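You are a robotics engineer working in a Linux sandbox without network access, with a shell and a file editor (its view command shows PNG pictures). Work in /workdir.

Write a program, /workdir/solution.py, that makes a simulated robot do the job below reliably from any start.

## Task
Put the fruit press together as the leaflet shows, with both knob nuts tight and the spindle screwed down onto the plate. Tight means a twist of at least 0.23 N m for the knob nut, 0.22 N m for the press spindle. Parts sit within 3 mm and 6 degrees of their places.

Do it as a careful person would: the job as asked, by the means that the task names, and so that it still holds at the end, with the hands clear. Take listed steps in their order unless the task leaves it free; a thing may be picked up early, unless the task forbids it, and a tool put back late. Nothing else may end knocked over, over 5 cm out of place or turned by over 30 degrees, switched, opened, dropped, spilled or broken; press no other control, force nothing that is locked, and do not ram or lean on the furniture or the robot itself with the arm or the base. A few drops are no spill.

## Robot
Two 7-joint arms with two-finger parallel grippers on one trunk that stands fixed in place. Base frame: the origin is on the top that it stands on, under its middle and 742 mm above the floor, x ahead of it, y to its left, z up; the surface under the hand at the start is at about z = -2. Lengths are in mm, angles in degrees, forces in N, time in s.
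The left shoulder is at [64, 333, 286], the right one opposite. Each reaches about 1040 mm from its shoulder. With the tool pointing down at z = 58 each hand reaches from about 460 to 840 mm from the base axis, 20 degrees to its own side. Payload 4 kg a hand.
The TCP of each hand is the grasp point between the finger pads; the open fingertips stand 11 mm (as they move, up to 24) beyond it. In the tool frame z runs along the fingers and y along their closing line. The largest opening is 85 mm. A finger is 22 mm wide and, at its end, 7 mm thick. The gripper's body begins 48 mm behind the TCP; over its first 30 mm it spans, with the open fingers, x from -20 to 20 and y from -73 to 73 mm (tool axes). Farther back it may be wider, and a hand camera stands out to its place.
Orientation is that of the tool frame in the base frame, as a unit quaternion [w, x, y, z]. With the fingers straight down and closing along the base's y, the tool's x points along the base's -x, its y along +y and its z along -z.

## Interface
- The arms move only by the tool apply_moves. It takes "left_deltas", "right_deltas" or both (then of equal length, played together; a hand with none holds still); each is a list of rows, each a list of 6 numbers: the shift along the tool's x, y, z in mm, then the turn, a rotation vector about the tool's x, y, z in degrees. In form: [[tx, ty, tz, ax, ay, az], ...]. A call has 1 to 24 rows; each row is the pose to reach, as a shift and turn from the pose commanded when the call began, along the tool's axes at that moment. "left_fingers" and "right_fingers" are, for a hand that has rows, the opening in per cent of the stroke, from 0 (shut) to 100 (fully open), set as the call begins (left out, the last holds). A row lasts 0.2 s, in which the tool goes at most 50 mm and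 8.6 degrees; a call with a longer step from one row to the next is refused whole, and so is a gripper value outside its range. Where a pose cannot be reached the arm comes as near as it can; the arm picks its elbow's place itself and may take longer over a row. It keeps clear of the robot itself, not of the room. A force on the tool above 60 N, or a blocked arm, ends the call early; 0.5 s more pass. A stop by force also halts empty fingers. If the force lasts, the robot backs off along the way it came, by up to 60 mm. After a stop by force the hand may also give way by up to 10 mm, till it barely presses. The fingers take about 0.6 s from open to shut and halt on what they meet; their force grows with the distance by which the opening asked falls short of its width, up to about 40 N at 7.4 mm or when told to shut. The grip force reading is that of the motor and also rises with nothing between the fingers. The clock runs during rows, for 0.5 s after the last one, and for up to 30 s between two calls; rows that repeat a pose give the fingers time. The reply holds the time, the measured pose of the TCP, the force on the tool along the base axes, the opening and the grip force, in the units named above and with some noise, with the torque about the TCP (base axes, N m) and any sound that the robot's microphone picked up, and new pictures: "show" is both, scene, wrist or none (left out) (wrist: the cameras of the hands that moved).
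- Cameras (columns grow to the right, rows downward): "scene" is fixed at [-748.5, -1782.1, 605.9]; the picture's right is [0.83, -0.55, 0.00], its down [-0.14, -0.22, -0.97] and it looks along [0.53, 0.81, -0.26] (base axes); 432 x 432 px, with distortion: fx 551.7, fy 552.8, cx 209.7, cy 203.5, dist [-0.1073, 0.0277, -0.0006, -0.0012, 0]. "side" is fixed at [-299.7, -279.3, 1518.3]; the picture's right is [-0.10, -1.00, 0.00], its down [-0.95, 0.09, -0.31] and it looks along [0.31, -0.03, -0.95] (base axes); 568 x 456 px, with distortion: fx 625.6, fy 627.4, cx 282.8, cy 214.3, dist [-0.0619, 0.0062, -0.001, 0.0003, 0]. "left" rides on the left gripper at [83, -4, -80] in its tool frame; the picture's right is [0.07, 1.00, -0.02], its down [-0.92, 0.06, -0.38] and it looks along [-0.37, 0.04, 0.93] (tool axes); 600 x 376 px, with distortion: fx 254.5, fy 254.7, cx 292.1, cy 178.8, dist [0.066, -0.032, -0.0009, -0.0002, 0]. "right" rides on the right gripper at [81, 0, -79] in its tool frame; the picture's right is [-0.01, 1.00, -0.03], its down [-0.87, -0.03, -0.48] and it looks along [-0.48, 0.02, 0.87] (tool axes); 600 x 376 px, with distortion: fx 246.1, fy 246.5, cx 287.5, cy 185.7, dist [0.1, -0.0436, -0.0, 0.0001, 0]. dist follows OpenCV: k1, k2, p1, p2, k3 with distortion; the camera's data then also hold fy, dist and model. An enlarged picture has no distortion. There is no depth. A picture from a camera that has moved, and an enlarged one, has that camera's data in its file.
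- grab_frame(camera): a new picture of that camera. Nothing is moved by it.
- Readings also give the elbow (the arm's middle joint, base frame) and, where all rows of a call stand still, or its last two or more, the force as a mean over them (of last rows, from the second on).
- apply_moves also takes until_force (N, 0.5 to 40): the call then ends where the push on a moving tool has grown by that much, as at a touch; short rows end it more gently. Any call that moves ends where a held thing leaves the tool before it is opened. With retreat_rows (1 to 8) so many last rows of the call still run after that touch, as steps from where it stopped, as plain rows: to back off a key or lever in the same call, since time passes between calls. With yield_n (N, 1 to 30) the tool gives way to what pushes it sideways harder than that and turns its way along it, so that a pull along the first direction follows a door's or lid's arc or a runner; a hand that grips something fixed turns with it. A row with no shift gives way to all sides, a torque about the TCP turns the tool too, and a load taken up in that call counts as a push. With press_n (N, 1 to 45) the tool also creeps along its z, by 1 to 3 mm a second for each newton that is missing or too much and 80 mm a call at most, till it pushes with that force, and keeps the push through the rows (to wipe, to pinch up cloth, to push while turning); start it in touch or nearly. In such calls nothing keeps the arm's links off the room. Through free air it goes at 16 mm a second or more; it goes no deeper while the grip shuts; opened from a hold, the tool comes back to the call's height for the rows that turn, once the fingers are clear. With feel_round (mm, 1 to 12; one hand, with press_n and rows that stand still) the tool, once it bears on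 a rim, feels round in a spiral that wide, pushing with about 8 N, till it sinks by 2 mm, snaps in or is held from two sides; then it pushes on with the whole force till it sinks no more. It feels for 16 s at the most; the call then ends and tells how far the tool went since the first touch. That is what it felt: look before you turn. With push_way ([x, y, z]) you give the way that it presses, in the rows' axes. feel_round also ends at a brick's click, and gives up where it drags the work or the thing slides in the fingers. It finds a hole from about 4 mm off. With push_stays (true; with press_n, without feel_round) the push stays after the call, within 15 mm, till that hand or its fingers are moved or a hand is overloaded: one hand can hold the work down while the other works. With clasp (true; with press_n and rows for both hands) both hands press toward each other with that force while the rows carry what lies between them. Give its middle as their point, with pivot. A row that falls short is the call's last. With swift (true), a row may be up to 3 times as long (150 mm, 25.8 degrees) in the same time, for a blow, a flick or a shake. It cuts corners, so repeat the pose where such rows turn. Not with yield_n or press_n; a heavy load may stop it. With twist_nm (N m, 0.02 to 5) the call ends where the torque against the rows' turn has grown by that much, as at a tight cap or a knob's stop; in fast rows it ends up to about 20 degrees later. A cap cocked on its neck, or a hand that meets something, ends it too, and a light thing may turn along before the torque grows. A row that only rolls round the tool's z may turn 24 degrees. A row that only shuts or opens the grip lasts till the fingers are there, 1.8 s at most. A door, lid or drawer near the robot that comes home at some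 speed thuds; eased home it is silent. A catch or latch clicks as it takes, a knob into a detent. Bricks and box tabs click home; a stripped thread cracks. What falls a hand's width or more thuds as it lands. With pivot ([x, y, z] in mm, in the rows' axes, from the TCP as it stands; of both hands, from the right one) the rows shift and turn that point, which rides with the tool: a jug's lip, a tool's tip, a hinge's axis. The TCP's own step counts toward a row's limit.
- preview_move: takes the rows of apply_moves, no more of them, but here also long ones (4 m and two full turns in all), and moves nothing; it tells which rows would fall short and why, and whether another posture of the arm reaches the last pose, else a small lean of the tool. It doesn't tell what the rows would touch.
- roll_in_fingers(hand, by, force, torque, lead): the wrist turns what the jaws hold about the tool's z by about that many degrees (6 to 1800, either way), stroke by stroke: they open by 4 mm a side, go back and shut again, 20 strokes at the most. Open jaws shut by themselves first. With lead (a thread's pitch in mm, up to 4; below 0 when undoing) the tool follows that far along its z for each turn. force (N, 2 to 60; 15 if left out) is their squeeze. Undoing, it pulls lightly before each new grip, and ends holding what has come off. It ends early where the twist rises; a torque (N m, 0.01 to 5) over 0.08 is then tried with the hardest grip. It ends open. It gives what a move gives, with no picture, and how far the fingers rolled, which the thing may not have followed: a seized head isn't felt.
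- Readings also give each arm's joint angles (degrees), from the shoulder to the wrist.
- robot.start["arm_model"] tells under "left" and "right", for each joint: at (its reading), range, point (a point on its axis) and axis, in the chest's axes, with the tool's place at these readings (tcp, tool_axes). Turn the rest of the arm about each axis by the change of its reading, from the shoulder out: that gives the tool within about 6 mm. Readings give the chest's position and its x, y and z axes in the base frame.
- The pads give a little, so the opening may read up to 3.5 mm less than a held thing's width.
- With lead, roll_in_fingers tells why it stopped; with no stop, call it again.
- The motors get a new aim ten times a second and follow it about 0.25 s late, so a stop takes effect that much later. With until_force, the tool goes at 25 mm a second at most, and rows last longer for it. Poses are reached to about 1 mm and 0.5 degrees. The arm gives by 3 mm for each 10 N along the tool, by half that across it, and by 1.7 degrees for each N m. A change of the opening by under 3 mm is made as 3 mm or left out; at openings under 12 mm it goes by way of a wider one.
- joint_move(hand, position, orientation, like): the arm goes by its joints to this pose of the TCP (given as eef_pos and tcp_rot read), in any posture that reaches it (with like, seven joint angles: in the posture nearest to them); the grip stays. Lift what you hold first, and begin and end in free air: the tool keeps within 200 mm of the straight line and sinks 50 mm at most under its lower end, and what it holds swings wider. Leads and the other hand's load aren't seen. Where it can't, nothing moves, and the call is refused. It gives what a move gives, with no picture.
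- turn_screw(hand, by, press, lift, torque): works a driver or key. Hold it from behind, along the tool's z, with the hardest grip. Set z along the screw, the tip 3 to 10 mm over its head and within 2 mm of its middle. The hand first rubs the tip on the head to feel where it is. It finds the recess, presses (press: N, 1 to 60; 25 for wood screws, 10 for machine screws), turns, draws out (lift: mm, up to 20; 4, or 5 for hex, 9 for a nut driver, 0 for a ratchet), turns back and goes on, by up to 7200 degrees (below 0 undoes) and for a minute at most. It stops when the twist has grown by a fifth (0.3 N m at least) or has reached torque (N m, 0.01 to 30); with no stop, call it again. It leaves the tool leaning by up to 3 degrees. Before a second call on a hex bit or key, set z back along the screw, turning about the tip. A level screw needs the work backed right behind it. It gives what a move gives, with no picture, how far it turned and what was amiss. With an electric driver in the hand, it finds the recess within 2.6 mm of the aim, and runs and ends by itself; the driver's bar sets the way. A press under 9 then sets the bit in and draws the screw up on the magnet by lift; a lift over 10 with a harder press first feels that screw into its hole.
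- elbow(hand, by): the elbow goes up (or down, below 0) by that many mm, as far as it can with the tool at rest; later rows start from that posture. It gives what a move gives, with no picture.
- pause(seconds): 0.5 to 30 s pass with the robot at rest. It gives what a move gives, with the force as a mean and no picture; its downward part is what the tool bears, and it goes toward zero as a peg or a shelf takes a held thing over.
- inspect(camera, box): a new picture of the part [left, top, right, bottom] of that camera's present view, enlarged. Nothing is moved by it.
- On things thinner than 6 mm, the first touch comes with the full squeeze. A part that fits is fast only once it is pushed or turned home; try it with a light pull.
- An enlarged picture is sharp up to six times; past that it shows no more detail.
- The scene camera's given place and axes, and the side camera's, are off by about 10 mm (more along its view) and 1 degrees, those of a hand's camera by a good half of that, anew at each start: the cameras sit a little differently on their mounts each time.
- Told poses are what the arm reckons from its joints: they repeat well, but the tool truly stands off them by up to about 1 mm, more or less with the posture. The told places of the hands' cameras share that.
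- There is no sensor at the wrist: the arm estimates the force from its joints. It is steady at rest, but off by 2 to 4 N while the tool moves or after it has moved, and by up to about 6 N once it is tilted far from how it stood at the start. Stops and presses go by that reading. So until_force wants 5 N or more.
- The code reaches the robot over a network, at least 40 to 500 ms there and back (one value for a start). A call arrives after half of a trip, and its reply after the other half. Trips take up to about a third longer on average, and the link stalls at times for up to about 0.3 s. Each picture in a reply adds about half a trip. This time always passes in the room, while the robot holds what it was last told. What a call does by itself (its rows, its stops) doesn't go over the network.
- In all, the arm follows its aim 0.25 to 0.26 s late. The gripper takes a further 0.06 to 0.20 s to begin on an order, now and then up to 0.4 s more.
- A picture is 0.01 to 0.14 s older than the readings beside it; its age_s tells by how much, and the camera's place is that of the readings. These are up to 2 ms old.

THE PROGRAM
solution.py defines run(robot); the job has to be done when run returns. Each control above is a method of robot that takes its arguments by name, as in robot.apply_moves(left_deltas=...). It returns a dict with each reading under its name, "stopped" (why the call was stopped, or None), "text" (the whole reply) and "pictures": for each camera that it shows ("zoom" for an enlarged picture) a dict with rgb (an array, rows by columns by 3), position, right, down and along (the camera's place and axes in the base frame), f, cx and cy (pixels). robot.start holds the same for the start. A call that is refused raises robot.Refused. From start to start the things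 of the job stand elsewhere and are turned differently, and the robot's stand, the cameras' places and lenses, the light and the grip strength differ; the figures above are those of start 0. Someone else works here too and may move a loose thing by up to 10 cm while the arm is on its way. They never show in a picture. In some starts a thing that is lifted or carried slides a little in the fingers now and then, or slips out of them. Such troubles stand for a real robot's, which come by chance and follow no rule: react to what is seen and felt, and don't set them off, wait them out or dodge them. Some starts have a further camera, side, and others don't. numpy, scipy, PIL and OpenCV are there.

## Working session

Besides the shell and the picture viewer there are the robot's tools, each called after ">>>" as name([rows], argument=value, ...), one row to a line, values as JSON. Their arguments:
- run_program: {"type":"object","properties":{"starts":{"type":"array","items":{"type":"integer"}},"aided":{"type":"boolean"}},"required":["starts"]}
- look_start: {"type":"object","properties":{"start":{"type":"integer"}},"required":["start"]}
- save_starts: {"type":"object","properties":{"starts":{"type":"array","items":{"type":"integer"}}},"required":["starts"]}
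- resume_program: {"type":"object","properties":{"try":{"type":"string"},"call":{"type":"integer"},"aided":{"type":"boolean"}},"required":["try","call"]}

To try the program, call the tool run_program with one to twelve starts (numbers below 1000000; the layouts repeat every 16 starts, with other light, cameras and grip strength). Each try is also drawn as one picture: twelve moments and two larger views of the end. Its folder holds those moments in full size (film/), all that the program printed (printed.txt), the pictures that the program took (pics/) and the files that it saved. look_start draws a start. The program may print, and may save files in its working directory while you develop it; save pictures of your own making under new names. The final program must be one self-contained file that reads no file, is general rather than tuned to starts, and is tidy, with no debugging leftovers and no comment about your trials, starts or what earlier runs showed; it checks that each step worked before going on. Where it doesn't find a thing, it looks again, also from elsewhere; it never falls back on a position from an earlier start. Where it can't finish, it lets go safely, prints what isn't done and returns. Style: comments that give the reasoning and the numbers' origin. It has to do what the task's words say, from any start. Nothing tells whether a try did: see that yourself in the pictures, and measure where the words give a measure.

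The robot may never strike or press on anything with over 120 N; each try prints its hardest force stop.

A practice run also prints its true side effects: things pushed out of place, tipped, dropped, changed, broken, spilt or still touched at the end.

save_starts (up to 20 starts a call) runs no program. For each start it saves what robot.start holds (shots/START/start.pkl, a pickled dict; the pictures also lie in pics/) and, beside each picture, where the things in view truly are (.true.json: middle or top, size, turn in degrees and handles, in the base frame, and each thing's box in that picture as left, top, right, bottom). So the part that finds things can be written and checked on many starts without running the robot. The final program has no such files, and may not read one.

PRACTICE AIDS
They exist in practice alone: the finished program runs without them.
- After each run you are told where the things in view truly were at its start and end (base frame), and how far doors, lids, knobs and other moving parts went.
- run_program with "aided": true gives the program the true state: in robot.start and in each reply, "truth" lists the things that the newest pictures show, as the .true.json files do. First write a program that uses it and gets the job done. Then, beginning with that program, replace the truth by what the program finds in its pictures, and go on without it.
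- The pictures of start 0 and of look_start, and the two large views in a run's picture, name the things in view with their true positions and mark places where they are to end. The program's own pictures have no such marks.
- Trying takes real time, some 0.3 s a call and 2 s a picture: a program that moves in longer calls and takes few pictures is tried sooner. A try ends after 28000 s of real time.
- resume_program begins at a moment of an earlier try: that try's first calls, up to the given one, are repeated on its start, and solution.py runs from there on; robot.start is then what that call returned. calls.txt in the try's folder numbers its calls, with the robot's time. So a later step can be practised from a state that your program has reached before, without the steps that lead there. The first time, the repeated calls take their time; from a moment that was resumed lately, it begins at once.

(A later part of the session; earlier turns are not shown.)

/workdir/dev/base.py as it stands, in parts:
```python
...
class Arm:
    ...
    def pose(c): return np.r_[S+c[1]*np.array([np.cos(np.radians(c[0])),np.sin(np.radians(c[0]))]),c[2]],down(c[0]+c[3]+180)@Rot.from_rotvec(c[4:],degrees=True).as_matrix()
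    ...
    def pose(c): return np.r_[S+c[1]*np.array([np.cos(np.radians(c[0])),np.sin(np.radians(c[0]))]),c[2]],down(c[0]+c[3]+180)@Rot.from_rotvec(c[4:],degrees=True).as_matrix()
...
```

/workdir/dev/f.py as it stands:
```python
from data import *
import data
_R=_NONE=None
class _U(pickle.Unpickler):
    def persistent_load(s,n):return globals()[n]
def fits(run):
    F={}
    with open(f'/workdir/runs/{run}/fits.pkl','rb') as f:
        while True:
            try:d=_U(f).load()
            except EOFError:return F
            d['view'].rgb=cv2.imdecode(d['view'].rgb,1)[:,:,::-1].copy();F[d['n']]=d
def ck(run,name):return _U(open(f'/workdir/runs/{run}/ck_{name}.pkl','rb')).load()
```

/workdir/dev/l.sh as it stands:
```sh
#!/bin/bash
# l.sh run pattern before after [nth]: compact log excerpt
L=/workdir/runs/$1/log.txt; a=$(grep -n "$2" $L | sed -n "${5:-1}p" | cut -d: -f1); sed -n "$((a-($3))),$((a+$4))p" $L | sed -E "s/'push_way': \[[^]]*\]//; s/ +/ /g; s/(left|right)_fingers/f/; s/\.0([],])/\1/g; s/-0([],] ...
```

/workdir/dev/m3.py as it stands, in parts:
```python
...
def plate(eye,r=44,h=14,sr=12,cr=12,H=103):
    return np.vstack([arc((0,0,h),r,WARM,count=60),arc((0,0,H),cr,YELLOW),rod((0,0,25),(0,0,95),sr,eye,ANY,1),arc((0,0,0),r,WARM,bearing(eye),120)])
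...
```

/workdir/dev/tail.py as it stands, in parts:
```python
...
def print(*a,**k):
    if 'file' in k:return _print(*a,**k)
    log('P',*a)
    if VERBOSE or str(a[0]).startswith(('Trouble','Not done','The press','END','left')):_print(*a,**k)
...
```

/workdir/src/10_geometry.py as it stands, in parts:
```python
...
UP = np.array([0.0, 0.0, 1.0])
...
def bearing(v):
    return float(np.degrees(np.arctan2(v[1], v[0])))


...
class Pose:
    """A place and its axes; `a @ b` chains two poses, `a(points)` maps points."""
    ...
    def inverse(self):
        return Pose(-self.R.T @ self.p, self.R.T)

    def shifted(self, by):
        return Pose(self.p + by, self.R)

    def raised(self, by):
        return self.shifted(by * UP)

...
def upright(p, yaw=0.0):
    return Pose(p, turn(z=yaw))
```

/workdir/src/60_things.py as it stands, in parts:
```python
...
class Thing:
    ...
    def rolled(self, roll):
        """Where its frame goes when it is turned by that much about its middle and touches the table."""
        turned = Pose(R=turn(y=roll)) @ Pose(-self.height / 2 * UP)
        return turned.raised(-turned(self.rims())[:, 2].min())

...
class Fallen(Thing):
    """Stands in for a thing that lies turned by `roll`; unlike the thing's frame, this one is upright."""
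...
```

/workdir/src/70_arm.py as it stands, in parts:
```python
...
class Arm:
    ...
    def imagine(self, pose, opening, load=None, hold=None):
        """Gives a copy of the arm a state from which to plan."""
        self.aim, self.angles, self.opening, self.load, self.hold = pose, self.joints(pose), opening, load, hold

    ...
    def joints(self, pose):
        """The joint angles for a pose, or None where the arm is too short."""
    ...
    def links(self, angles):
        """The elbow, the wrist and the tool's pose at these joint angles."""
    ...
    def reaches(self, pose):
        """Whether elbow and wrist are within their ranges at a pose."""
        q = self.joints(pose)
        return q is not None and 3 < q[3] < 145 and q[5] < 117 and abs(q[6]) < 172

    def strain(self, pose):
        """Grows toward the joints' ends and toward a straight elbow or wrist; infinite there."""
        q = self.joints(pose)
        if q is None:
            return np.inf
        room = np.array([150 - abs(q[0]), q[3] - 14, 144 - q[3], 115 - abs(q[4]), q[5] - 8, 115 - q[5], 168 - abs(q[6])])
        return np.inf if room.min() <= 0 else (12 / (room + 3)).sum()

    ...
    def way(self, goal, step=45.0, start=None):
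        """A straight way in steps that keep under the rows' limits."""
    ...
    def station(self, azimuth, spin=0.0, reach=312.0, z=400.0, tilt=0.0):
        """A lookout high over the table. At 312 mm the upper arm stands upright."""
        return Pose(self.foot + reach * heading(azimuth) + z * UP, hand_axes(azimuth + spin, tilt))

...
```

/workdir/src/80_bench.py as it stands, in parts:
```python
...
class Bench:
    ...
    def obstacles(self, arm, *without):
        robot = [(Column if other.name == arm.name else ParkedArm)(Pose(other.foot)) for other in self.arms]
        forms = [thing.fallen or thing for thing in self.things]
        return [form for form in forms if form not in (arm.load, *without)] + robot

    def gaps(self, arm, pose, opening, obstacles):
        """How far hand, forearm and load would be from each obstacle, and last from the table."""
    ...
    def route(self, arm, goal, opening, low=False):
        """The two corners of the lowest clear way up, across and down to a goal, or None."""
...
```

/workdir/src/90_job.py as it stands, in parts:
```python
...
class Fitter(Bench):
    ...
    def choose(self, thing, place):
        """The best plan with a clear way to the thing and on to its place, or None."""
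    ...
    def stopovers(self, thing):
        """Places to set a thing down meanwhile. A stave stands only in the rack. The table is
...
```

```bash
cd /workdir && dev/l.sh 074_start37 "no clear way" 16 4; echo; dev/l.sh 074_start40 "REFUSED" 4 3;  dev/l.sh 074_start40 "REFUSED" 4 3 2; dev/l.sh 074_start34 "REFUSED" 4 3
```

```text
[633] l (6,[0.6,-0.3,0.4,0,0,0.1]) -> [230.2,-75.8,22.8] F [-0.8,0.8,-0.8] Tz -0.17 op 40.7 0.0 
[634] l (4,[0,0,0,0,0,0]) {f: 0.0} -> [230.2,-75.9,23] F [-1.1,1.3,-0.4] Tz -0.19 op 24.8 43.9 
[635] l (7,[-9.6,0,-54.2,0,0,0]) -> [230.6,-76.3,78.1] F [-0.3,2,-2.2] Tz -0.23 op 24.8 43.6 
[636] fit 197 pressing plate HELD 0.88 156 x [-0.04 -0.13 0.82 -0.01 -0.38 -0.14] at [232.97 -47.96 45.95] yaw -94.4 lean 0.5 TRUE-fit [0,-1.5,-21.4] tilt 109
[637] l (10,[-46.1,0,-261.5,0,0,0]) -> [230.3,-75.9,343.8] F [-0.4,2.6,-2.3] Tz -0.19 op 24.8 44.0 
[638] joint l -> [482.1,-334.3,342.9] F [-0.8,2.7,-1.5] Tz -0.92 op 24.4 44.2 
[639] l (18,[-218.2,0.8,85,0,0,0]) -> [482,-334.8,109] F [-1.7,1.8,-1.4] Tz -0.66 op 24.4 43.8 
[640] fit 198 pressing plate HELD 0.90 138 x [ 0.09 0.25 0.27 0.03 -1.07 -0.04] at [ 508.4 -334.32 75.19] yaw 0.4 lean 80.0 TRUE-fit [20.3,-0.6,-2.8] tilt 30
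[641] l (5,[-19.6,0.3,7.6,0,-1.1,0]) -> [481.8,-334.8,88.1] F [-2.6,1.2,-0.1] Tz -0.6 op 24.4 43.6 
[642] fit 199 pressing plate HELD 0.87 138 x [ 0.06 -0.19 -0.03 0.06 -0.05 -0.09] at [ 507.64 -334.5 53.78] yaw -0.5 lean 79.0 TRUE-fit [19.9,-0.5,-3.2] tilt 31
[643] l (6,[-0.2,-0.4,0.1,0,0,0]) -> [481.9,-334.2,88] F [-2.7,3,0.3] Tz -0.88 op 24.4 43.8 
[644] l (4,[-8.5,0,3.5,0,0,0]) {until_force: 12} -> [482.4,-334.6,82.5] F [-3.7,3.5,5.9] Tz -0.74 op 24.4 44.0 
[645] fit 200 pressing plate HELD 0.87 138 x [ 0.02 -0.03 -0.03 0.02 -0.07 -0.02] at [ 508.45 -334.24 48.28] yaw -0.6 lean 79.3 TRUE-fit [19.2,-0.7,-2.5] tilt 31
[646] l (4,[0,0,0,0,0,0]) {f: 48.2} -> [482.5,-334.6,82.5] F [-3,2.6,1.3] Tz -0.75 op 41.2 0.1 
[647] l (7,[0,0,-25,0,0,0]) -> [458.8,-333.8,88] F [-1.1,2.4,-1.5] Tz -0.78 op 41.2 0.1 
[648] l (7,[64.7,-0.2,-26.6,0,0,0]) -> [458.7,-334.1,158.1] F [-0.9,3,-1.3] Tz -0.82 op 41.2 0.0 
[648] P Trouble with the plate: the left hand has no clear way
[649] l (4,[0,0,0,0,0,0]) {f: 57.9} -> [458.7,-334.1,157.8] F [-0.8,3,-1.3] Tz -0.83 op 49.1 0.1 
[650] l (13,[64.7,-0.2,-26.6,0,0,0]) -> [458.4,-334.2,228.2] F [-0.8,3.6,-1.8] Tz -0.99 op 49.1 0.0 
[650] P Trouble with the plate: the left hand has no clear way
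[651] l (4,[0,0,0,0,0,0]) {f: 67.2} -> [458.4,-334.2,227.8] F [-0.8,3.6,-1.5] Tz -0.98 op 57.1 0.0 

[538] fit 172 pressing plate HELD 0.45 157 x [ 0.16 0.31 -0.04 -0.01 0.1 0.07] at [ 329.79 -635.18 45.72] yaw -112.7 lean 0.2 TRUE-fit [0.1,1,-20.3] tilt 109
[539] fit 173 pressing plate HELD 0.44 157 x [ 0.35 0.42 -0.19 -0.01 0.09 0.04] at [ 329.78 -634.97 45.57] yaw -112.7 lean 0.2 (27 guesses) TRUE-fit [0.1,0.8,-20.2] tilt 
[540] fit 174 pressing plate HELD 0.42 157 x [ 4.31 0.44 -1.36 -0.01 -0.66 0.1 ] at [ 329.81 -634.76 44.73] yaw -112.7 lean 0.6 (165 guesses) TRUE-fit [0.3,1.2,-19.3] til
[541] r (8,[0,0,-206.5,0,0,0]) -> [319.5,-658.1,285] F [-0.6,0.3,-1.2] Tz 0.11 op 23.5 54.8 
[541] REFUSED joint_move it found no way there; nothing moved
[541] P Trouble with the plate: it found no way there; nothing moved
[542] r (7,[0,0,-30,0,0,0]) -> [320.6,-657.8,315] F [-1.9,0.5,-0.9] Tz -0.03 op 23.5 54.5 
[543] joint r -> [320.7,-657.9,194.6] F [-0.9,-0.3,-1] Tz 0.13 op 23.5 54.8 
[768] r (7,[-42.1,0,-35.4,0,0,0]) -> [376.4,-583.1,74.5] F [0.7,0.8,-3] Tz -0.03 op 29.3 54.8 
[769] fit 240 knob nut HELD 0.78 99 x [ 0. -0.14 0.02 -0. -0.05 -0. ] at [ 387.17 -577.65 47.41] yaw -153.4 lean 0.1 TRUE-fit [-0.2,0.6,6.3] tilt 90
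[770] fit 241 knob nut HELD 0.82 99 x [ 0.62 -0.09 -0.11 -0. -0.12 -0.01] at [ 390.21 -576.19 47.27] yaw -153.4 lean 0.2 (27 guesses) TRUE-fit [-3.2,-0.8,6.4] tilt 90
[771] r (5,[-88.4,0,-74.2,0,0,0]) -> [376.9,-582.8,189.7] F [1.5,1.3,-1.1] Tz -0.09 op 29.3 54.8 
[771] REFUSED joint_move it found no way there; nothing moved
[771] P Trouble with knob nut 1: it found no way there; nothing moved
[772] r (7,[-23,0,-19.3,0,0,0]) -> [376.4,-583.4,219.6] F [0.9,0.6,-2.5] Tz 0.06 op 29.3 55.0 
[773] joint r -> [376.8,-583.3,189.2] F [0,1.2,-0.9] Tz -0.12 op 29.3 55.0 
[456] l (7,[0,0,-55,0,0,0]) -> [520.5,635.8,154.6] F [-1.3,-0.9,-1.9] Tz -0.04 op 24.8 77.3 
[457] fit 153 pressing plate HELD 0.73 124 x [-0.11 0.18 -0.09 -0.07 0.57 -0.01] at [520.15 634.85 53.49] yaw -0.0 lean 0.6 TRUE-fit [0.7,0.7,0.3] tilt 0
[458] fit 154 pressing plate HELD 0.77 124 x [-0.53 0.24 -0.57 -0.1 0.5 -0.01] at [519.98 634.58 53.01] yaw -0.0 lean 0.5 (27 guesses) TRUE-fit [0.9,1,0.7] tilt 0
[459] l (5,[0,0,-115.6,0,0,0]) -> [520.9,635.6,270.9] F [-1.9,-0.3,-2.2] Tz 0.02 op 24.8 77.7 
[459] REFUSED joint_move it found no way there; nothing moved
[459] P Trouble with k plate: it found no way there; nothing moved
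[460] l (7,[0,0,-30,0,0,0]) -> [521,635.5,299.9] F [-2.1,-1.4,-1.9] Tz -0.05 op 24.8 77.5 
[461] joint l -> [521.1,635.7,270.3] F [-0.8,-0.3,-1.6] Tz 0.09 op 24.8 77.9 
```

```bash
cd /workdir && grep -n "Trouble\|TAKE.*plate\|spot" runs/074_start45/log.txt | cut -c1-170; dev/l.sh 074_start45 "Trouble with the plate" 7 2
```

```text
112:[101 254s] P Trouble with stave 2: the left hand did not arrive (out of reach)
201:[181 401s] P spot stave 90 0.57 0.66
203:[182 401s] P spot stave -90 0.56 0.43
365:[329 679s] P Trouble with stave 8: the stave has to be looked for
372:[336 692s] P spot stave 0 0.36 0.17
374:[337 692s] P spot stave 0 0.32 0.09
376:[338 692s] P spot stave 90 0.31 0.85
378:[339 692s] P spot stave 90 0.29 0.82
380:[340 692s] P spot stave -90 0.32 0.91
382:[341 692s] P spot stave -90 0.29 0.85
383:[341 692s] P Trouble with stave 8: no grip would stand the stave up
390:[348 714s] P spot stave 0 0.33 0.14
392:[349 714s] P spot stave 0 0.32 0.39
394:[350 714s] P spot stave 90 0.4 0.88
396:[351 714s] P spot stave 90 0.29 0.56
398:[352 714s] P spot stave -90 0.38 0.0
400:[353 714s] P spot stave -90 0.29 0.6
401:[353 714s] P Trouble with stave 8: no grip would stand the stave up
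631:[589 1021s] TAKE pressing plate [678.   494.    -2.52] left cost 4.4 grip [-4.39  1.6  98.68] yaw -20 tilt 20
656:[613 1072s] P spot pressing plate 109 0.36 0.69
657:[613 1072s] TAKE pressing plate [181.53 -95.58  -3.29] left cost 18.1 grip [35.88 -0.   27.75] yaw 180 tilt 50
665:[620 1099s] P Trouble with the plate: the left hand did not arrive (stopped in row 8 (left hand): the force on the tool changed by as much as was asked; the commanded
672:[627 1114s] P spot pressing plate 109 0.37 0.78
674:[628 1114s] P spot pressing plate 109 0.3 0.25
675:[628 1114s] TAKE pressing plate [181.66 -95.57  -3.4 ] left cost 22.6 grip [35.88 -0.   27.75] yaw 180 tilt 50
683:[635 1137s] P Trouble with the plate: the left hand did not arrive (stopped in row 9 (left hand): the force on the tool changed by as much as was asked; the commanded
690:[642 1152s] P spot pressing plate 109 0.4 0.74
692:[643 1152s] P spot pressing plate 109 0.3 0.23
693:[643 1152s] TAKE pressing plate [181.6  -95.73  -3.47] left cost 27.1 grip [35.88 -0.   27.75] yaw 180 tilt 50
701:[650 1175s] P Trouble with the plate: the left hand did not arrive (stopped in row 8 (left hand): the force on the tool changed by as much as was asked; the commanded
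733:[676 1236s] P spot cross beam 0 0.61 0.89
[614] l (4,[0,0,0,0,0,0]) {f: 47.7} -> [112.5,-118.4,267.8] F [0.5,2.2,0] Tz -0.03 op 40.8 0.0 
[615] joint l -> [214,-79.3,191.6] F [-1,2.6,-0.2] Tz 0.5 op 40.8 0.0 
[616] l (8,[-74.3,0,62.4,0,0,0]) {f: 47.7} -> [213.5,-78.6,94.1] F [0.2,1.5,-1.1] Tz 0.2 op 40.8 0.0 
[617] fit 195 pressing plate 0.62 263 x [-0.27 -0.43 -0.83 0. 0. -0.21] at [181.49 -96.08 -4.12] yaw 26.6 lean 0.0 TRUE-fit [-0.5,0.1,-20.5] tilt 109
[618] l (8,[-25,-0.6,21.3,-0.2,0,0.1]) {until_force: 12} -> [213.6,-80.4,61.1] F [-0.3,2.8,-0.3] Tz 0.32 op 40.8 0.1 
[619] fit 196 pressing plate 0.75 260 x [-0.23 0.03 -0.67 0. 0. -0.12] at [181.27 -96.16 -4.79] yaw 26.5 lean 0.0 TRUE-fit [-0.3,0.2,-19.8] tilt 109
[620] l (9,[-29.5,0,25,-0.1,0,0.1]) {until_force: 12} -> [213,-80.8,34.3] F [0.7,0.5,0.4] Tz 0.16 op 40.8 0.6 stopped in row 8 (left hand): the force on the tool changed 
[620] P Trouble with the plate: the left hand did not arrive (stopped in row 8 (left hand): the force on the tool changed by as much as was asked; the commanded pose now 
[621] l (4,[0,0,0,0,0,0]) {f: 57.4} -> [213.7,-79.9,34.4] F [0.6,0.8,-0.3] Tz 0.16 op 48.8 0.0 
[622] l (13,[53.8,-0.2,-44.7,0,0,0]) -> [213.5,-80.4,103.9] F [-1.1,1,-1.1] Tz 0.14 op 48.8 0.2 
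```

```bash
cd /workdir && cat mont.py; ls runs/074_start45 | grep -v "^f[0-9]" | head -50; ls runs/074_start45/pics | grep -v json | sed -n '1,400p' | grep -v zoom | tr '\n' ' '
```

```text
import sys,cv2,numpy as np
def mont(files,out,cols=3,scale=1.0,label=True):
    ims=[cv2.imread(f) if isinstance(f,str) else f for f in files]
    h=max(i.shape[0] for i in ims); w=max(i.shape[1] for i in ims)
    rows=(len(ims)+cols-1)//cols
    M=np.zeros((rows*h,cols*w,3),np.uint8)
    for k,i in enumerate(ims):
        r,c=divmod(k,cols); M[r*h:r*h+i.shape[0],c*w:c*w+i.shape[1]]=i
        if label and isinstance(files[k],str): cv2.putText(M,files[k].split('/')[-1][:-4],(c*w+4,r*h+16),0,0.5,(0,255,255),1,cv2.LINE_AA)
    if scale!=1: M=cv2.resize(M,None,fx=scale,fy=scale,interpolation=cv2.INTER_AREA if scale<1 else cv2.INTER_CUBIC)
    cv2.imwrite(out,M)
if __name__=='__main__':
    mont(sys.argv[4:],sys.argv[1],int(sys.argv[2]),float(sys.argv[3]))
calls.txt
ck_b.pkl
ck_beam.pkl
ck_findingtheparts.pkl
ck_hoop.pkl
ck_kbeam.pkl
ck_knobnut1.pkl
ck_knut.pkl
ck_kplate.pkl
ck_kstave.pkl
ck_plate.pkl
ck_stave1.pkl
ck_stave2.pkl
ck_stave3.pkl
ck_stave4.pkl
ck_stave5.pkl
ck_stave6.pkl
ck_stave7.pkl
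ck_stave8.pkl
ck_stavering.pkl
film
film.png
fits.pkl
log.txt
pics
printed.txt
solution.py
000_left.png 000_right.png 000_scene.png 000_side.png 001_left.png 001_right.png 005_left.png 005_right.png 006_left.png 006_right.png 007_left.png 007_right.png 009_left.png 009_right.png 010_left.png 010_right.png 011_left.png 011_right.png 013_left.png 013_right.png 014_left.png 014_right.png 018_left.png 018_right.png 019_left.png 019_right.png 021_left.png 021_right.png 022_left.png 022_right.png 023_left.png 023_right.png 025_left.png 025_right.png 026_left.png 026_right.png 027_left.png 027_right.png 035_left.png 036_left.png 038_left.png 210_left.png 375_right.png 388_right.png 656_left.png 660_left.png 675_left.png 691_left.png 722_left.png 726_left.png 767_left.png 771_left.png 818_left.png 
```

```bash
cd /workdir && R=runs/074_start45; python3 mont.py v/a.png 2 0.9 $R/pics/210_left.png $R/pics/375_right.png $R/pics/660_left.png $R/pics/675_left.png; dev/l.sh 074_start45 "has to be looked" 12 1; dev/l.sh 074_start45 "out of reach" 6 3; dev/l.sh 074_start39 "has to be looked" 8 1
```

```text
[318] l (4,[0.9,-0.4,-72.9,0,0,0]) -> [192.9,-69.8,191.7] F [1.4,1.7,-1] Tz 0.03 op 48.0 0.0 
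[319] joint l -> [371.8,330,400.1] F [2.4,3.4,0.1] Tz 0.02 op 48.0 0.1 
[320] l (2,[0,0,0,0,0,0]) -> [371.9,329.9,400] F [2.3,3.4,0] Tz 0.02 op 48.0 0.0 
[321] joint l -> [594.4,331.8,758.3] F [-0.2,2,1.1] Tz -0.3 op 48.0 0.1 
[322] joint l -> [405.1,329.8,1200.6] F [-0.1,-0.7,2] Tz 0.1 op 48.0 0.0 
[323] joint r -> [595.6,-331.2,758] F [2.9,2.6,1.7] Tz -0.18 op 20.3 0.1 
[324] joint r -> [371.3,-329.9,399.7] F [3.2,-0.2,0] Tz 0.04 op 20.3 0.1 
[325] joint r -> [199.4,-69.8,191.4] F [1.1,-0.7,0.4] Tz 0.03 op 20.3 0.0 
[326] r (8,[61.9,0,73.8,0,0,0]) {f: 56.6} -> [199.9,-69.7,94.7] F [0.9,0.8,2.5] Tz 0.07 op 48.3 0.0 
[327] fit 97 stave 0.68 201 x [ 0.35 -1.03 -0.78 0. 0. 0.09] at [176.35 -71.03 -3.3 ] yaw 0.2 lean 0.0 TRUE-fit [-3.4,0,-47.4] tilt 90
[328] r (8,[21.3,1,24.9,-0.1,0,-0.1]) {until_force: 12} -> [199.5,-70.9,62.5] F [1.8,0.4,1.7] Tz 0.13 op 48.3 0.0 
[329] fit 98 stave 0.05 201 x [-0.59 0.29 0.23 0. 0. 0.37] at [175.76 -70.74 -3.07] yaw 0.6 lean 0.0 TRUE-fit [67.2,-42.3,-47.6] tilt 90
[329] P Trouble with stave 8: the stave has to be looked for
[330] r (4,[0,0,0,0,0,0]) {f: 66.2} -> [199.5,-70.9,62.6] F [1.6,0.3,1.6] Tz 0.11 op 56.3 0.0 
[94] l (7,[-67.1,0.7,-150.9,0,0,0]) -> [463.5,171.5,372] F [-0.2,0.6,-1.9] Tz 0.1 op 20.3 0.1 
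[95] joint l -> [170.3,304.5,371] F [1.6,0.9,-1.2] Tz 0.01 op 20.3 0.1 
[96] l (15,[143.4,-10.9,131.1,0,0,0]) {f: 24.0} -> [159.4,306.5,176.8] F [1.4,1.2,-0.8] Tz 0.13 op 20.3 0.0 
[97] fit 21 stave 0.94 143 x [ 4.1 -1.54 0.2 0. 0. 0.59] at [153.69 300.33 1.45] yaw 159.6 lean 0.0 TRUE-fit [-0.9,-1.4,-0.1] tilt 0
[98] l (8,[24.7,-4.2,20.1,-0.4,0,-0.4]) {until_force: 12} -> [156.1,309.5,145.9] F [1.4,0.3,-0.7] Tz 0.04 op 20.3 0.1 
[99] fit 22 stave 0.95 170 x [ 0.3 1.15 -0.13 0. 0. -0.01] at [153. 299.36 1.32] yaw 159.6 lean 0.0 TRUE-fit [-0.2,-0.4,0] tilt 0
[100] l (9,[27.6,-0.3,26.4,0,0,0]) {until_force: 12} -> [156.2,309.6,140.8] F [1.2,0.5,0.5] Tz -0.08 op 20.3 0.1 ["left hand out of reach,approached as far as the arm can
[101] l (8,[24.3,-0.5,23.2,0,0.1,-0.2]) {until_force: 12} -> [156.2,309.6,140.8] F [1.2,0.5,0.4] Tz -0.08 op 20.3 0.0 ["left hand out of reach,approached as far as the ar
[101] P Trouble with stave 2: the left hand did not arrive (out of reach)
[102] l (4,[0,0,0,0,0,0]) {f: 33.3} -> [156.2,309.6,140.8] F [1.2,0.6,0.4] Tz -0.08 op 28.5 0.1 
[286] STEP stave 8
[286] TAKE stave [240.23 111.91 -2.79] right cost 5.8 grip [19.64 -0. 27.6 ] yaw 180 tilt 20
[287] r (3,[-0.1,0,-43.3,0,0,0]) -> [345,-128.3,251.9] F [0.1,-1.1,0.5] Tz -0.02 op 20.4 0.0 
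[288] joint r -> [231,128.9,251.5] F [0.2,-0.3,1.1] Tz 0.09 op 20.4 0.1 
[289] r (13,[-53.6,0,147.3,0,0,0]) {f: 56.8} -> [231,128.8,94.4] F [0.1,-1.2,1.4] Tz 0.34 op 48.4 0.0 
[290] fit 94 stave 0.85 174 x [ 0.24 -0.39 0.15 0. 0. 0.29] at [240.45 112.31 -2.64] yaw 119.3 lean 0.0 TRUE-fit [2,-4,-48.4] tilt 90
[291] r (8,[-11.1,-0.3,29.8,0.1,0,-0.3]) {until_force: 12} -> [231,129.5,62.7] F [0.4,-0.7,1.5] Tz 0.12 op 48.4 0.1 
[292] fit 95 stave 0.00 173 x [ 0. -0.75 -0.01 0. 0. 0.23] at [241.1 112.68 -2.65] yaw 119.5 lean 0.0 TRUE-fit [-14.6,-58.3,-48.4] tilt 90
[292] P Trouble with stave 8: the stave has to be looked for
[293] r (4,[0,0,0,0,0,0]) {f: 66.4} -> [231,129.5,62.8] F [0.4,-0.6,1.5] Tz 0.11 op 56.4 0.1 
```

View /workdir/v/a.png

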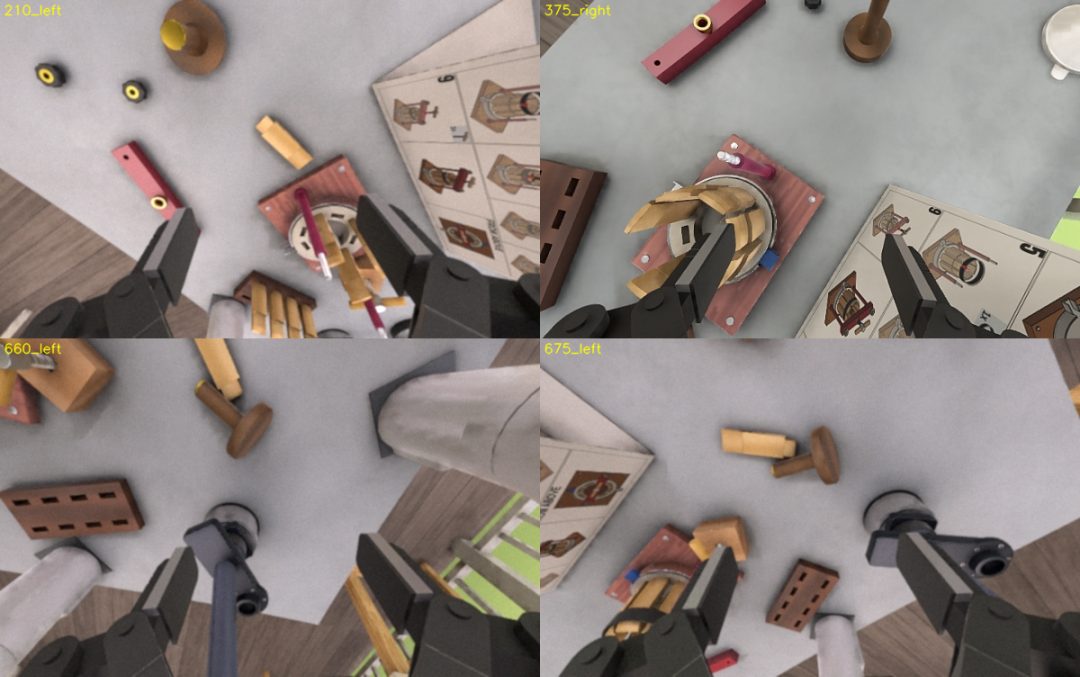

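```bash
cd /workdir && dev/l.sh 074_start45 "has to be looked" -1 36 | grep -v "P spot"; dev/l.sh 074_start45 "STEP stave 8" 0 26; R=runs/074_start45; python3 mont.py v/a.png 3 0.55 $R/f097.jpg $R/f101.jpg $R/f102.jpg $R/f103.jpg $R/f104.jpg $R/f107.jpg
```

```text
[330] r (4,[0,0,0,0,0,0]) {f: 66.2} -> [199.5,-70.9,62.6] F [1.6,0.3,1.6] Tz 0.11 op 56.3 0.0 
[331] r (13,[-45,0,-53.6,0,0,0]) -> [199.7,-70.9,132] F [1.5,0.8,-2.3] Tz 0.04 op 56.3 0.1 
[332] r (5,[-76.6,0,-91.2,0,0,0]) -> [199.4,-70.8,252] F [0.6,0.2,-1.6] Tz 0.1 op 56.3 0.1 
[333] joint r -> [548.3,206,251] F [0.9,0.3,-2.1] Tz -0.09 op 56.3 0.1 
[334] r (3,[-8,0,13.8,0,0,0]) {f: 100.0} -> [547.9,205,235.7] F [1.4,-0.3,1.3] Tz 0.09 op 85.1 0.0 
[336] fit 99 stave 0.17 205 x [ 0.54 -0.12 0.01 0. 0. -4.76] at [556.04 219.06 -2.51] yaw -40.8 lean 0.0 TRUE-fit [-84.3,-14.1,28.8] tilt 0
[337] fit 100 stave 0.09 205 x [ 0.22 -1.86 -0.01 0. 0. -5.02] at [534.76 193.84 -2.53] yaw -41.0 lean 0.0 TRUE-fit [-63,11.1,28.9] tilt 0
[338] fit 101 stave 0.85 73 x [ 0.83 1.09 0.01 0. 0. -0.45] at [464.34 297.17 -2.51] yaw 139.6 lean 0.0 TRUE-fit [-6,-60.1,28.8] tilt 0
[339] fit 102 stave 0.82 50 x [-0.39 -0.08 0.01 0. 0. -2.29] at [525.5 193.12 -2.51] yaw 49.7 lean 0.0 TRUE-fit [-53.5,7.6,28.8] tilt 0
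[340] fit 103 stave 0.91 69 x [-2.38 -1.29 0.02 0. 0. -0.48] at [461.02 300.01 -2.5 ] yaw -40.5 lean 0.0 TRUE-fit [-7.3,-59.1,28.8] tilt 0
[341] fit 104 stave 0.85 49 x [ 0.31 0.28 0. 0. 0. -2.3 ] at [525.7 193.05 -2.52] yaw -130.3 lean 0.0 TRUE-fit [-49.7,12.2,28.9] tilt 0
[341] P Trouble with stave 8: no grip would stand the stave up
[342] r (4,[0,0,0,0,0,0]) {f: 100.0} -> [547.9,205.1,236] F [1.5,-0.3,1.4] Tz 0.09 op 85.1 0.0 
[343] r (13,[35,0,-60.6,0,0,0]) -> [547.8,205.2,305.9] F [-0.1,-0.9,-2.5] Tz 0.06 op 85.1 0.1 
[344] r (8,[-150.8,-110.4,-87.1,0,0,0]) -> [409,52.7,306.1] F [2.3,0.3,-1.3] Tz 0.04 op 85.1 0.1 
[345] joint r -> [258.1,127.9,235.6] F [3.3,1.4,-0.6] Tz 0.0 op 85.1 0.0 
[346] r (15,[64.4,-171.5,37.2,0,0,0]) {f: 100.0} -> [332.4,298.9,235.6] F [1.1,-0.4,0.2] Tz -0.01 op 85.1 0.1 
[348] fit 105 stave 0.14 158 x [ 0.63 -4.96 -0.02 0. 0. 0.43] at [500.31 229.81 -2.54] yaw -39.6 lean 0.0 TRUE-fit [-28.6,-24.9,28.9] tilt 0
[349] fit 106 stave 0.39 96 x [1.53 1.92 0.02 0. 0. 1.47] at [373.36 186.2 -2.5 ] yaw 177.5 lean 0.0 TRUE-fit [17.7,-26.3,28.8] tilt 0
[350] fit 107 stave 0.88 59 x [0.61 2.19 0.04 0. 0. 1.2 ] at [454.22 570.14 -2.48] yaw 37.2 lean 0.0 TRUE-fit [-39.6,-321,28.8] tilt 0
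[351] fit 108 stave 0.56 84 x [-0.33 -3.32 -0.01 0. 0. 3.06] at [411.08 291.4 -2.53] yaw 47.1 lean 0.0 TRUE-fit [3.9,-42.6,28.9] tilt 0
[352] fit 109 stave 0.00 0 x None at [459.02 570.01 -2.52] yaw -140.0 lean 0.0 TRUE-fit [-39.7,-317.1,28.9] tilt 0
[353] fit 110 stave 0.60 77 x [-0.39 3.05 -0.11 0. 0. 1.36] at [413.41 292.09 -2.63] yaw -134.6 lean 0.0 TRUE-fit [5.7,-38.9,29] tilt 0
[353] P Trouble with stave 8: no grip would stand the stave up
[285] STEP stave 8
[285] TAKE stave [569.67 331.47 -2.45] left cost 3.8 grip [15.1 0. 26.01] yaw 180 tilt 0
[286] joint r -> [518.3,-74.6,350.2] F [1,2.2,0.3] Tz -0.04 op 20.3 0.2 
[287] joint r -> [371.9,-330,400.5] F [2.6,1.5,0] Tz 0.05 op 20.3 0.0 
[288] r (2,[0,0,0,0,0,0]) -> [372.1,-329.9,400] F [2.4,1,-0.3] Tz 0.05 op 20.3 0.1 
[289] joint r -> [595.7,-331.2,758] F [2.5,3.6,-1.8] Tz -0.36 op 20.3 0.1 
[290] joint r -> [405.7,-330.4,1200.3] F [1.8,3,3.1] Tz -0.06 op 20.3 0.0 
[291] joint l -> [595.6,330.9,758] F [1.1,0.5,2.1] Tz 0.0 op 20.3 0.0 
[292] joint l -> [371.4,330.1,399.9] F [1.2,1.3,0.6] Tz 0.17 op 20.3 0.1 
[293] joint l -> [562.1,318.2,191.3] F [-0.5,1.8,-1.9] Tz 0.15 op 20.3 0.0 
[294] l (8,[0,0,97.9,0,0,0]) {f: 56.6} -> [562.4,318.5,93.5] F [-1.4,3.5,-1.2] Tz 0.11 op 48.3 0.1 
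[295] fit 87 stave 0.76 229 x [ 0.3 -0.55 -0.1 0. 0. 0.37] at [569.05 331.49 -2.56] yaw -119.4 lean 0.0 TRUE-fit [1.4,2.1,-48.1] tilt 90
[296] l (8,[-0.3,-0.4,32.1,0,0,-0.4]) {until_force: 12} -> [561.7,318.5,61.6] F [0.1,3.1,0.5] Tz 0.05 op 48.3 0.1 
[297] fit 88 stave 0.73 228 x [-0. 0.17 -0.06 0. 0. -0.03] at [569.2 331.4 -2.61] yaw -119.4 lean 0.0 TRUE-fit [1.3,2.2,-48.1] tilt 90
[298] l (9,[0,0.2,38.1,0,0,0]) {until_force: 12} -> [561.5,318.2,23.8] F [1,1.6,-2] Tz 0.12 op 48.3 0.0 
[299] l (4,[0,0,0,0,0,0]) {f: 0.0} -> [561.5,318.2,23.9] F [0.9,1.6,-1.8] Tz 0.12 op 32.3 66.8 
[300] l (7,[0,0,-55,0,0,0]) -> [561.8,318,78.6] F [-0.7,1.8,-1.5] Tz 0.17 op 32.3 66.7 
[301] fit 89 stave HELD 0.71 222 x [ 0.08 0.27 0.22 -0.08 0.14 -0.01] at [569.3 331.37 52.27] yaw -119.4 lean 0.2 TRUE-fit [1.2,2.1,-48.9] tilt 90
[302] fit 90 stave HELD 0.73 222 x [-0.04 0.4 5.36 -0.09 2.46 -0.05] at [569.22 331.45 52.59] yaw -119.5 lean 0.5 (27 guesses) TRUE-fit [1.6,2.6,-49.2] tilt 90
[303] l (5,[0,0,-115.4,0,0,0]) -> [561.8,318.4,193.7] F [-0.2,1.8,-1.2] Tz 0.16 op 32.3 66.7 
[304] joint l -> [191.4,-70,193.7] F [-0.4,0.6,-1.2] Tz 0.19 op 32.3 66.9 
[305] l (12,[-0.5,0.5,145.1,0,0,0]) -> [191,-70.2,48.5] F [-0.3,0.4,0.4] Tz 0.24 op 32.3 66.7 
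[306] fit 91 stave HELD 0.77 221 x [-0.02 0.05 0.04 -0.12 0.62 -0.05] at [175.86 -70.34 22.03] yaw 0.1 lean 0.8 TRUE-fit [-2.1,0.4,-47.7] tilt 90
[307] fit 92 stave HELD 0.79 221 x [-0.04 0.03 4.75 -0.15 0.6 -0.08] at [175.88 -70.3 21.75] yaw 0.1 lean 0.8 (27 guesses) TRUE-fit [-2.1,0.4,-47.4] tilt 90
[308] l (5,[-0.2,0.1,21,0.1,0.6,-0.1]) -> [191,-69.7,27.8] F [0.3,1.1,1.8] Tz 0.29 op 32.3 66.7 
[309] fit 93 stave HELD 0.73 221 x [ 0.01 0.03 0.06 -0.08 -0.24 0.02] at [175.48 -69.91 1.64] yaw 0.1 lean 0.1 TRUE-fit [-3.6,-0.1,-48.3] tilt 91
[310] fit 94 stave HELD 0.73 221 x [-3.93 0.05 -0.03 -0.11 -0.12 -0.02] at [175.44 -69.91 1.51] yaw 0.1 lean 0.1 (27 guesses) TRUE-fit [-3.5,0,-48.2] tilt 91
```

View /workdir/v/a.png

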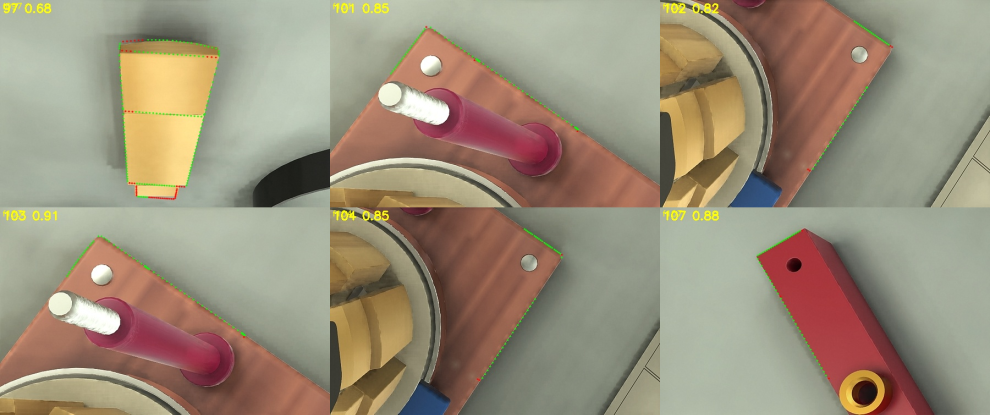

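```bash
cd /workdir && head -30 dev/data.py; cat > dev/t1.py <<'E'
from f import *
job=ck('074_start34','kplate');thing=job.plate
for place in job.stopovers(Fallen(thing,90)):
    place=place._replace(pose=(place.pose@thing.rolled(72)).raised(4))
    plan=job.choose(thing,place)
    if plan:break
arm=plan.arm;st=thing.pose@plan.grip.pose
arm.imagine(st.raised(55),25,thing,plan.grip.pose.inverse())
a,b=job.route(arm,plan.goal.raised(25)@plan.grip.pose,25)
qa,qb=arm.joints(a),arm.joints(b);print(a.p,b.p,qa,qb,sep='\n')
for q in np.linspace(qa,qb,7):print(arm.links(q)[2].p,arm.links(q)[2].lean)
E
cd dev && timeout 300 python3 t1.py
```

```text
import glob,pickle,os,sys,json,time
src=''.join(open(f).read() for f in sorted(glob.glob('/workdir/src/*.py')))
exec(compile(src,'src','exec'))
sys.path.append('/workdir')
from mont import mont
np.set_printoptions(suppress=True,precision=2,linewidth=200)
def load(run):
    L=pickle.load(open(f'{run}/log.pkl','rb'))
    for c in L:
        if c['rgb'].ndim<3:c['rgb']=cv2.imdecode(c['rgb'],1)
    return L
SUR={int(r.split('start')[1]):r for r in glob.glob('/workdir/runs/00[89]_start*')}
def mounts(k,force=False):
    f=f'/workdir/dev/mount{k}.npy'
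    if force or not os.path.exists(f):
        L=load(SUR[k]);M=[]
        for a in('left','right'):
            t=time.time();V=[View(c,Pose(),Pose(c['p'],c['R'])) for c in L if c['arm']==a]
            m,n=calibrate(V);M.append(np.r_[m.p,turn_vector(m.R)]);print(k,a,M[-1],n,round(time.time()-t,1))
        np.save(f,M)
    return {a:Pose(x[:3],turn(*x[3:])) for a,x in zip(('left','right'),np.load(f))}
def views(k,run=None):
    M=mounts(k);V=[]
    for c in load(run or SUR[k]):
        v=View(c,M[c['arm']],Pose(c['p'],c['R']));v.tag=c['tag'];v.arm=c['arm'];v.truth=c.get('truth');V.append(v)
    return V
def tri(obs):
    A=np.zeros((3,3));b=np.zeros(3)
    for v,uv in obs:
        d=v.eye.R@v.rays(np.array([uv]))[0];Q=np.eye(3)-np.outer(d,d);A+=Q;b+=Q@v.eye.p
[520.   636.   269.58]
[471.04 492.78 269.58]
[-33.63  35.16   0.    64.16   0.    80.67 -26.37]
[-57.72  42.19   0.    95.53 -57.56  93.95 -96.65]
[520.   636.   269.58] 180.0
[492.44 598.95 237.93] 167.25653067197848
[472.64 561.5  221.7 ] 154.673536446981
[461.67 528.24 219.42] 142.33821653185814
[459.14 503.51 228.73] 130.35517858687513
[463.26 490.9  246.59] 118.85422805430582
[471.04 492.78 269.58] 108.0
```

```bash
cd /workdir && cat > dev/t1.py <<'E'
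from f import *
job=ck('074_start37','plate');F=fits('074_start37');d=F[200];arm=[a for a in job.arms if a.name=='left'][0]
pose=d['view'].tool;pose=(pose@Pose(-25*UP)).raised(70);arm.imagine(pose,41)
print(pose.p,pose.lean,pose.yaw,arm.joints(pose),arm.strain(pose))
job.plate.fallen=None;job.plate.pose=upright((508,-334,0))
obs=job.obstacles(arm);print([(o.name or type(o).__name__,o.pose.p.round().tolist()) for o in obs if not isinstance(o,Stave)])
for veer in(0,1):
  home = arm.station((1 - veer) * bearing(pose.p - arm.foot), z=pose.p[2]).p - pose.p
  for h in (194,370):
    for share in (0,.2,.5,.75,1):
        x=pose.shifted(share*home).raised(h-pose.p[2]);q=arm.joints(x)
        if q is None:print(veer,h,share,None);continue
        b=arm.joints(arm.station(0));ac=[arm.links(k)[2] for k in np.linspace(q,b,30)]
        g=np.array([job.gaps(arm,p,41,obs) for p in ac if arm.reaches(p)]);i=g.min(0).argmin()
        print(veer,h,share,q.round(),round(arm.strain(x),1),all(map(arm.reaches,arm.way(x,20))),len(g),g.min().round(),type((obs+[0])[i]).__name__)
E
cd dev && timeout 300 python3 t1.py
```

```text
[ 459.25 -334.75  161.94] 112.17424652655987 -0.25616784105753093 [  80.41   70.83    0.     46.73   73.78   72.18 -112.95] 1.5393899173318477
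[('Pole', [0.0, 0.0, 0.0]), ('press base', [372.0, -121.0, -9.0]), ('leaflet', [576.0, 0.0, -9.0]), ('stave ring', [372.0, -121.0, 16.0]), ('cross beam', [150.0, 52.0, -9.0]), ('pressing plate', [508.0, -334.0, 0.0]), ('iron hoop', [373.0, -121.0, 102.0]), ('stave rack', [229.0, -388.0, -9.0]), ("spindle's block", [300.0, 256.0, -9.0]), ('knob nut', [226.0, 196.0, -9.0]), ('knob nut', [146.0, 296.0, -9.0]), ('press spindle', [298.0, 256.0, -3.0]), ('ParkedArm', [60.0, -330.0, -0.0]), ('Column', [60.0, 330.0, -0.0])]
0 194 0 [  80.   68.    0.   47.   73.   73. -110.] 1.5 True 30 -17.0 Leaflet
0 194 0.2 [  84.   57.    0.   74.   76.   71. -127.] 1.5 True 30 -17.0 ParkedArm
0 194 0.5 [  91.   46.    0.  102.   77.   72. -146.] 1.8 True 30 -5.0 Pole
0 194 0.75 [ 100.   40.    0.  121.   73.   73. -160.] 2.6 True 30 -59.0 Pole
0 194 1 [ 115.   37.    0.  135.   62.   71. -172.] inf False 29 -56.0 Pole
0 370 0 [ 80.  59.   0.  33.  68.  81. -89.] 1.7 True 30 -2.0 ParkedArm
0 370 0.2 [  84.   44.    0.   65.   70.   78. -105.] 1.4 True 30 -17.0 ParkedArm
0 370 0.5 [  91.   29.    0.   94.   70.   79. -120.] 1.5 True 30 -5.0 Pole
0 370 0.75 [ 100.   18.    0.  111.   66.   84. -130.] 1.7 True 30 -58.0 Pole
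0 370 1 [ 115.    9.    0.  124.   57.   92. -138.] 2.1 True 30 -49.0 Pole
1 194 0 [  80.   68.    0.   47.   73.   73. -110.] 1.5 True 30 -17.0 Leaflet
1 194 0.2 [  80.   52.    0.   86.   82.   67. -134.] 1.6 True 30 -17.0 Leaflet
1 194 0.5 [  78.   39.    0.  127.   95.   66. -164.] 3.5 True 30 -14.0 Leaflet
1 194 0.75 [ 74.  39.   0. 158. 111.  73. 163.] inf False 24 40.0 Pole
1 194 1 None
1 370 0 [ 80.  59.   0.  33.  68.  81. -89.] 1.7 True 30 -2.0 ParkedArm
1 370 0.2 [  80.   38.    0.   77.   73.   72. -110.] 1.4 True 30 40.0 Pole
1 370 0.5 [  78.   14.    0.  117.   80.   67. -127.] 1.7 True 30 40.0 Pole
1 370 0.75 [  74.   -7.    0.  141.   83.   64. -129.] 3.2 True 30 40.0 Pole
1 370 1 [   4.  -38.    0.  153.  115.    5. -117.] inf False 26 40.0 Pole
```

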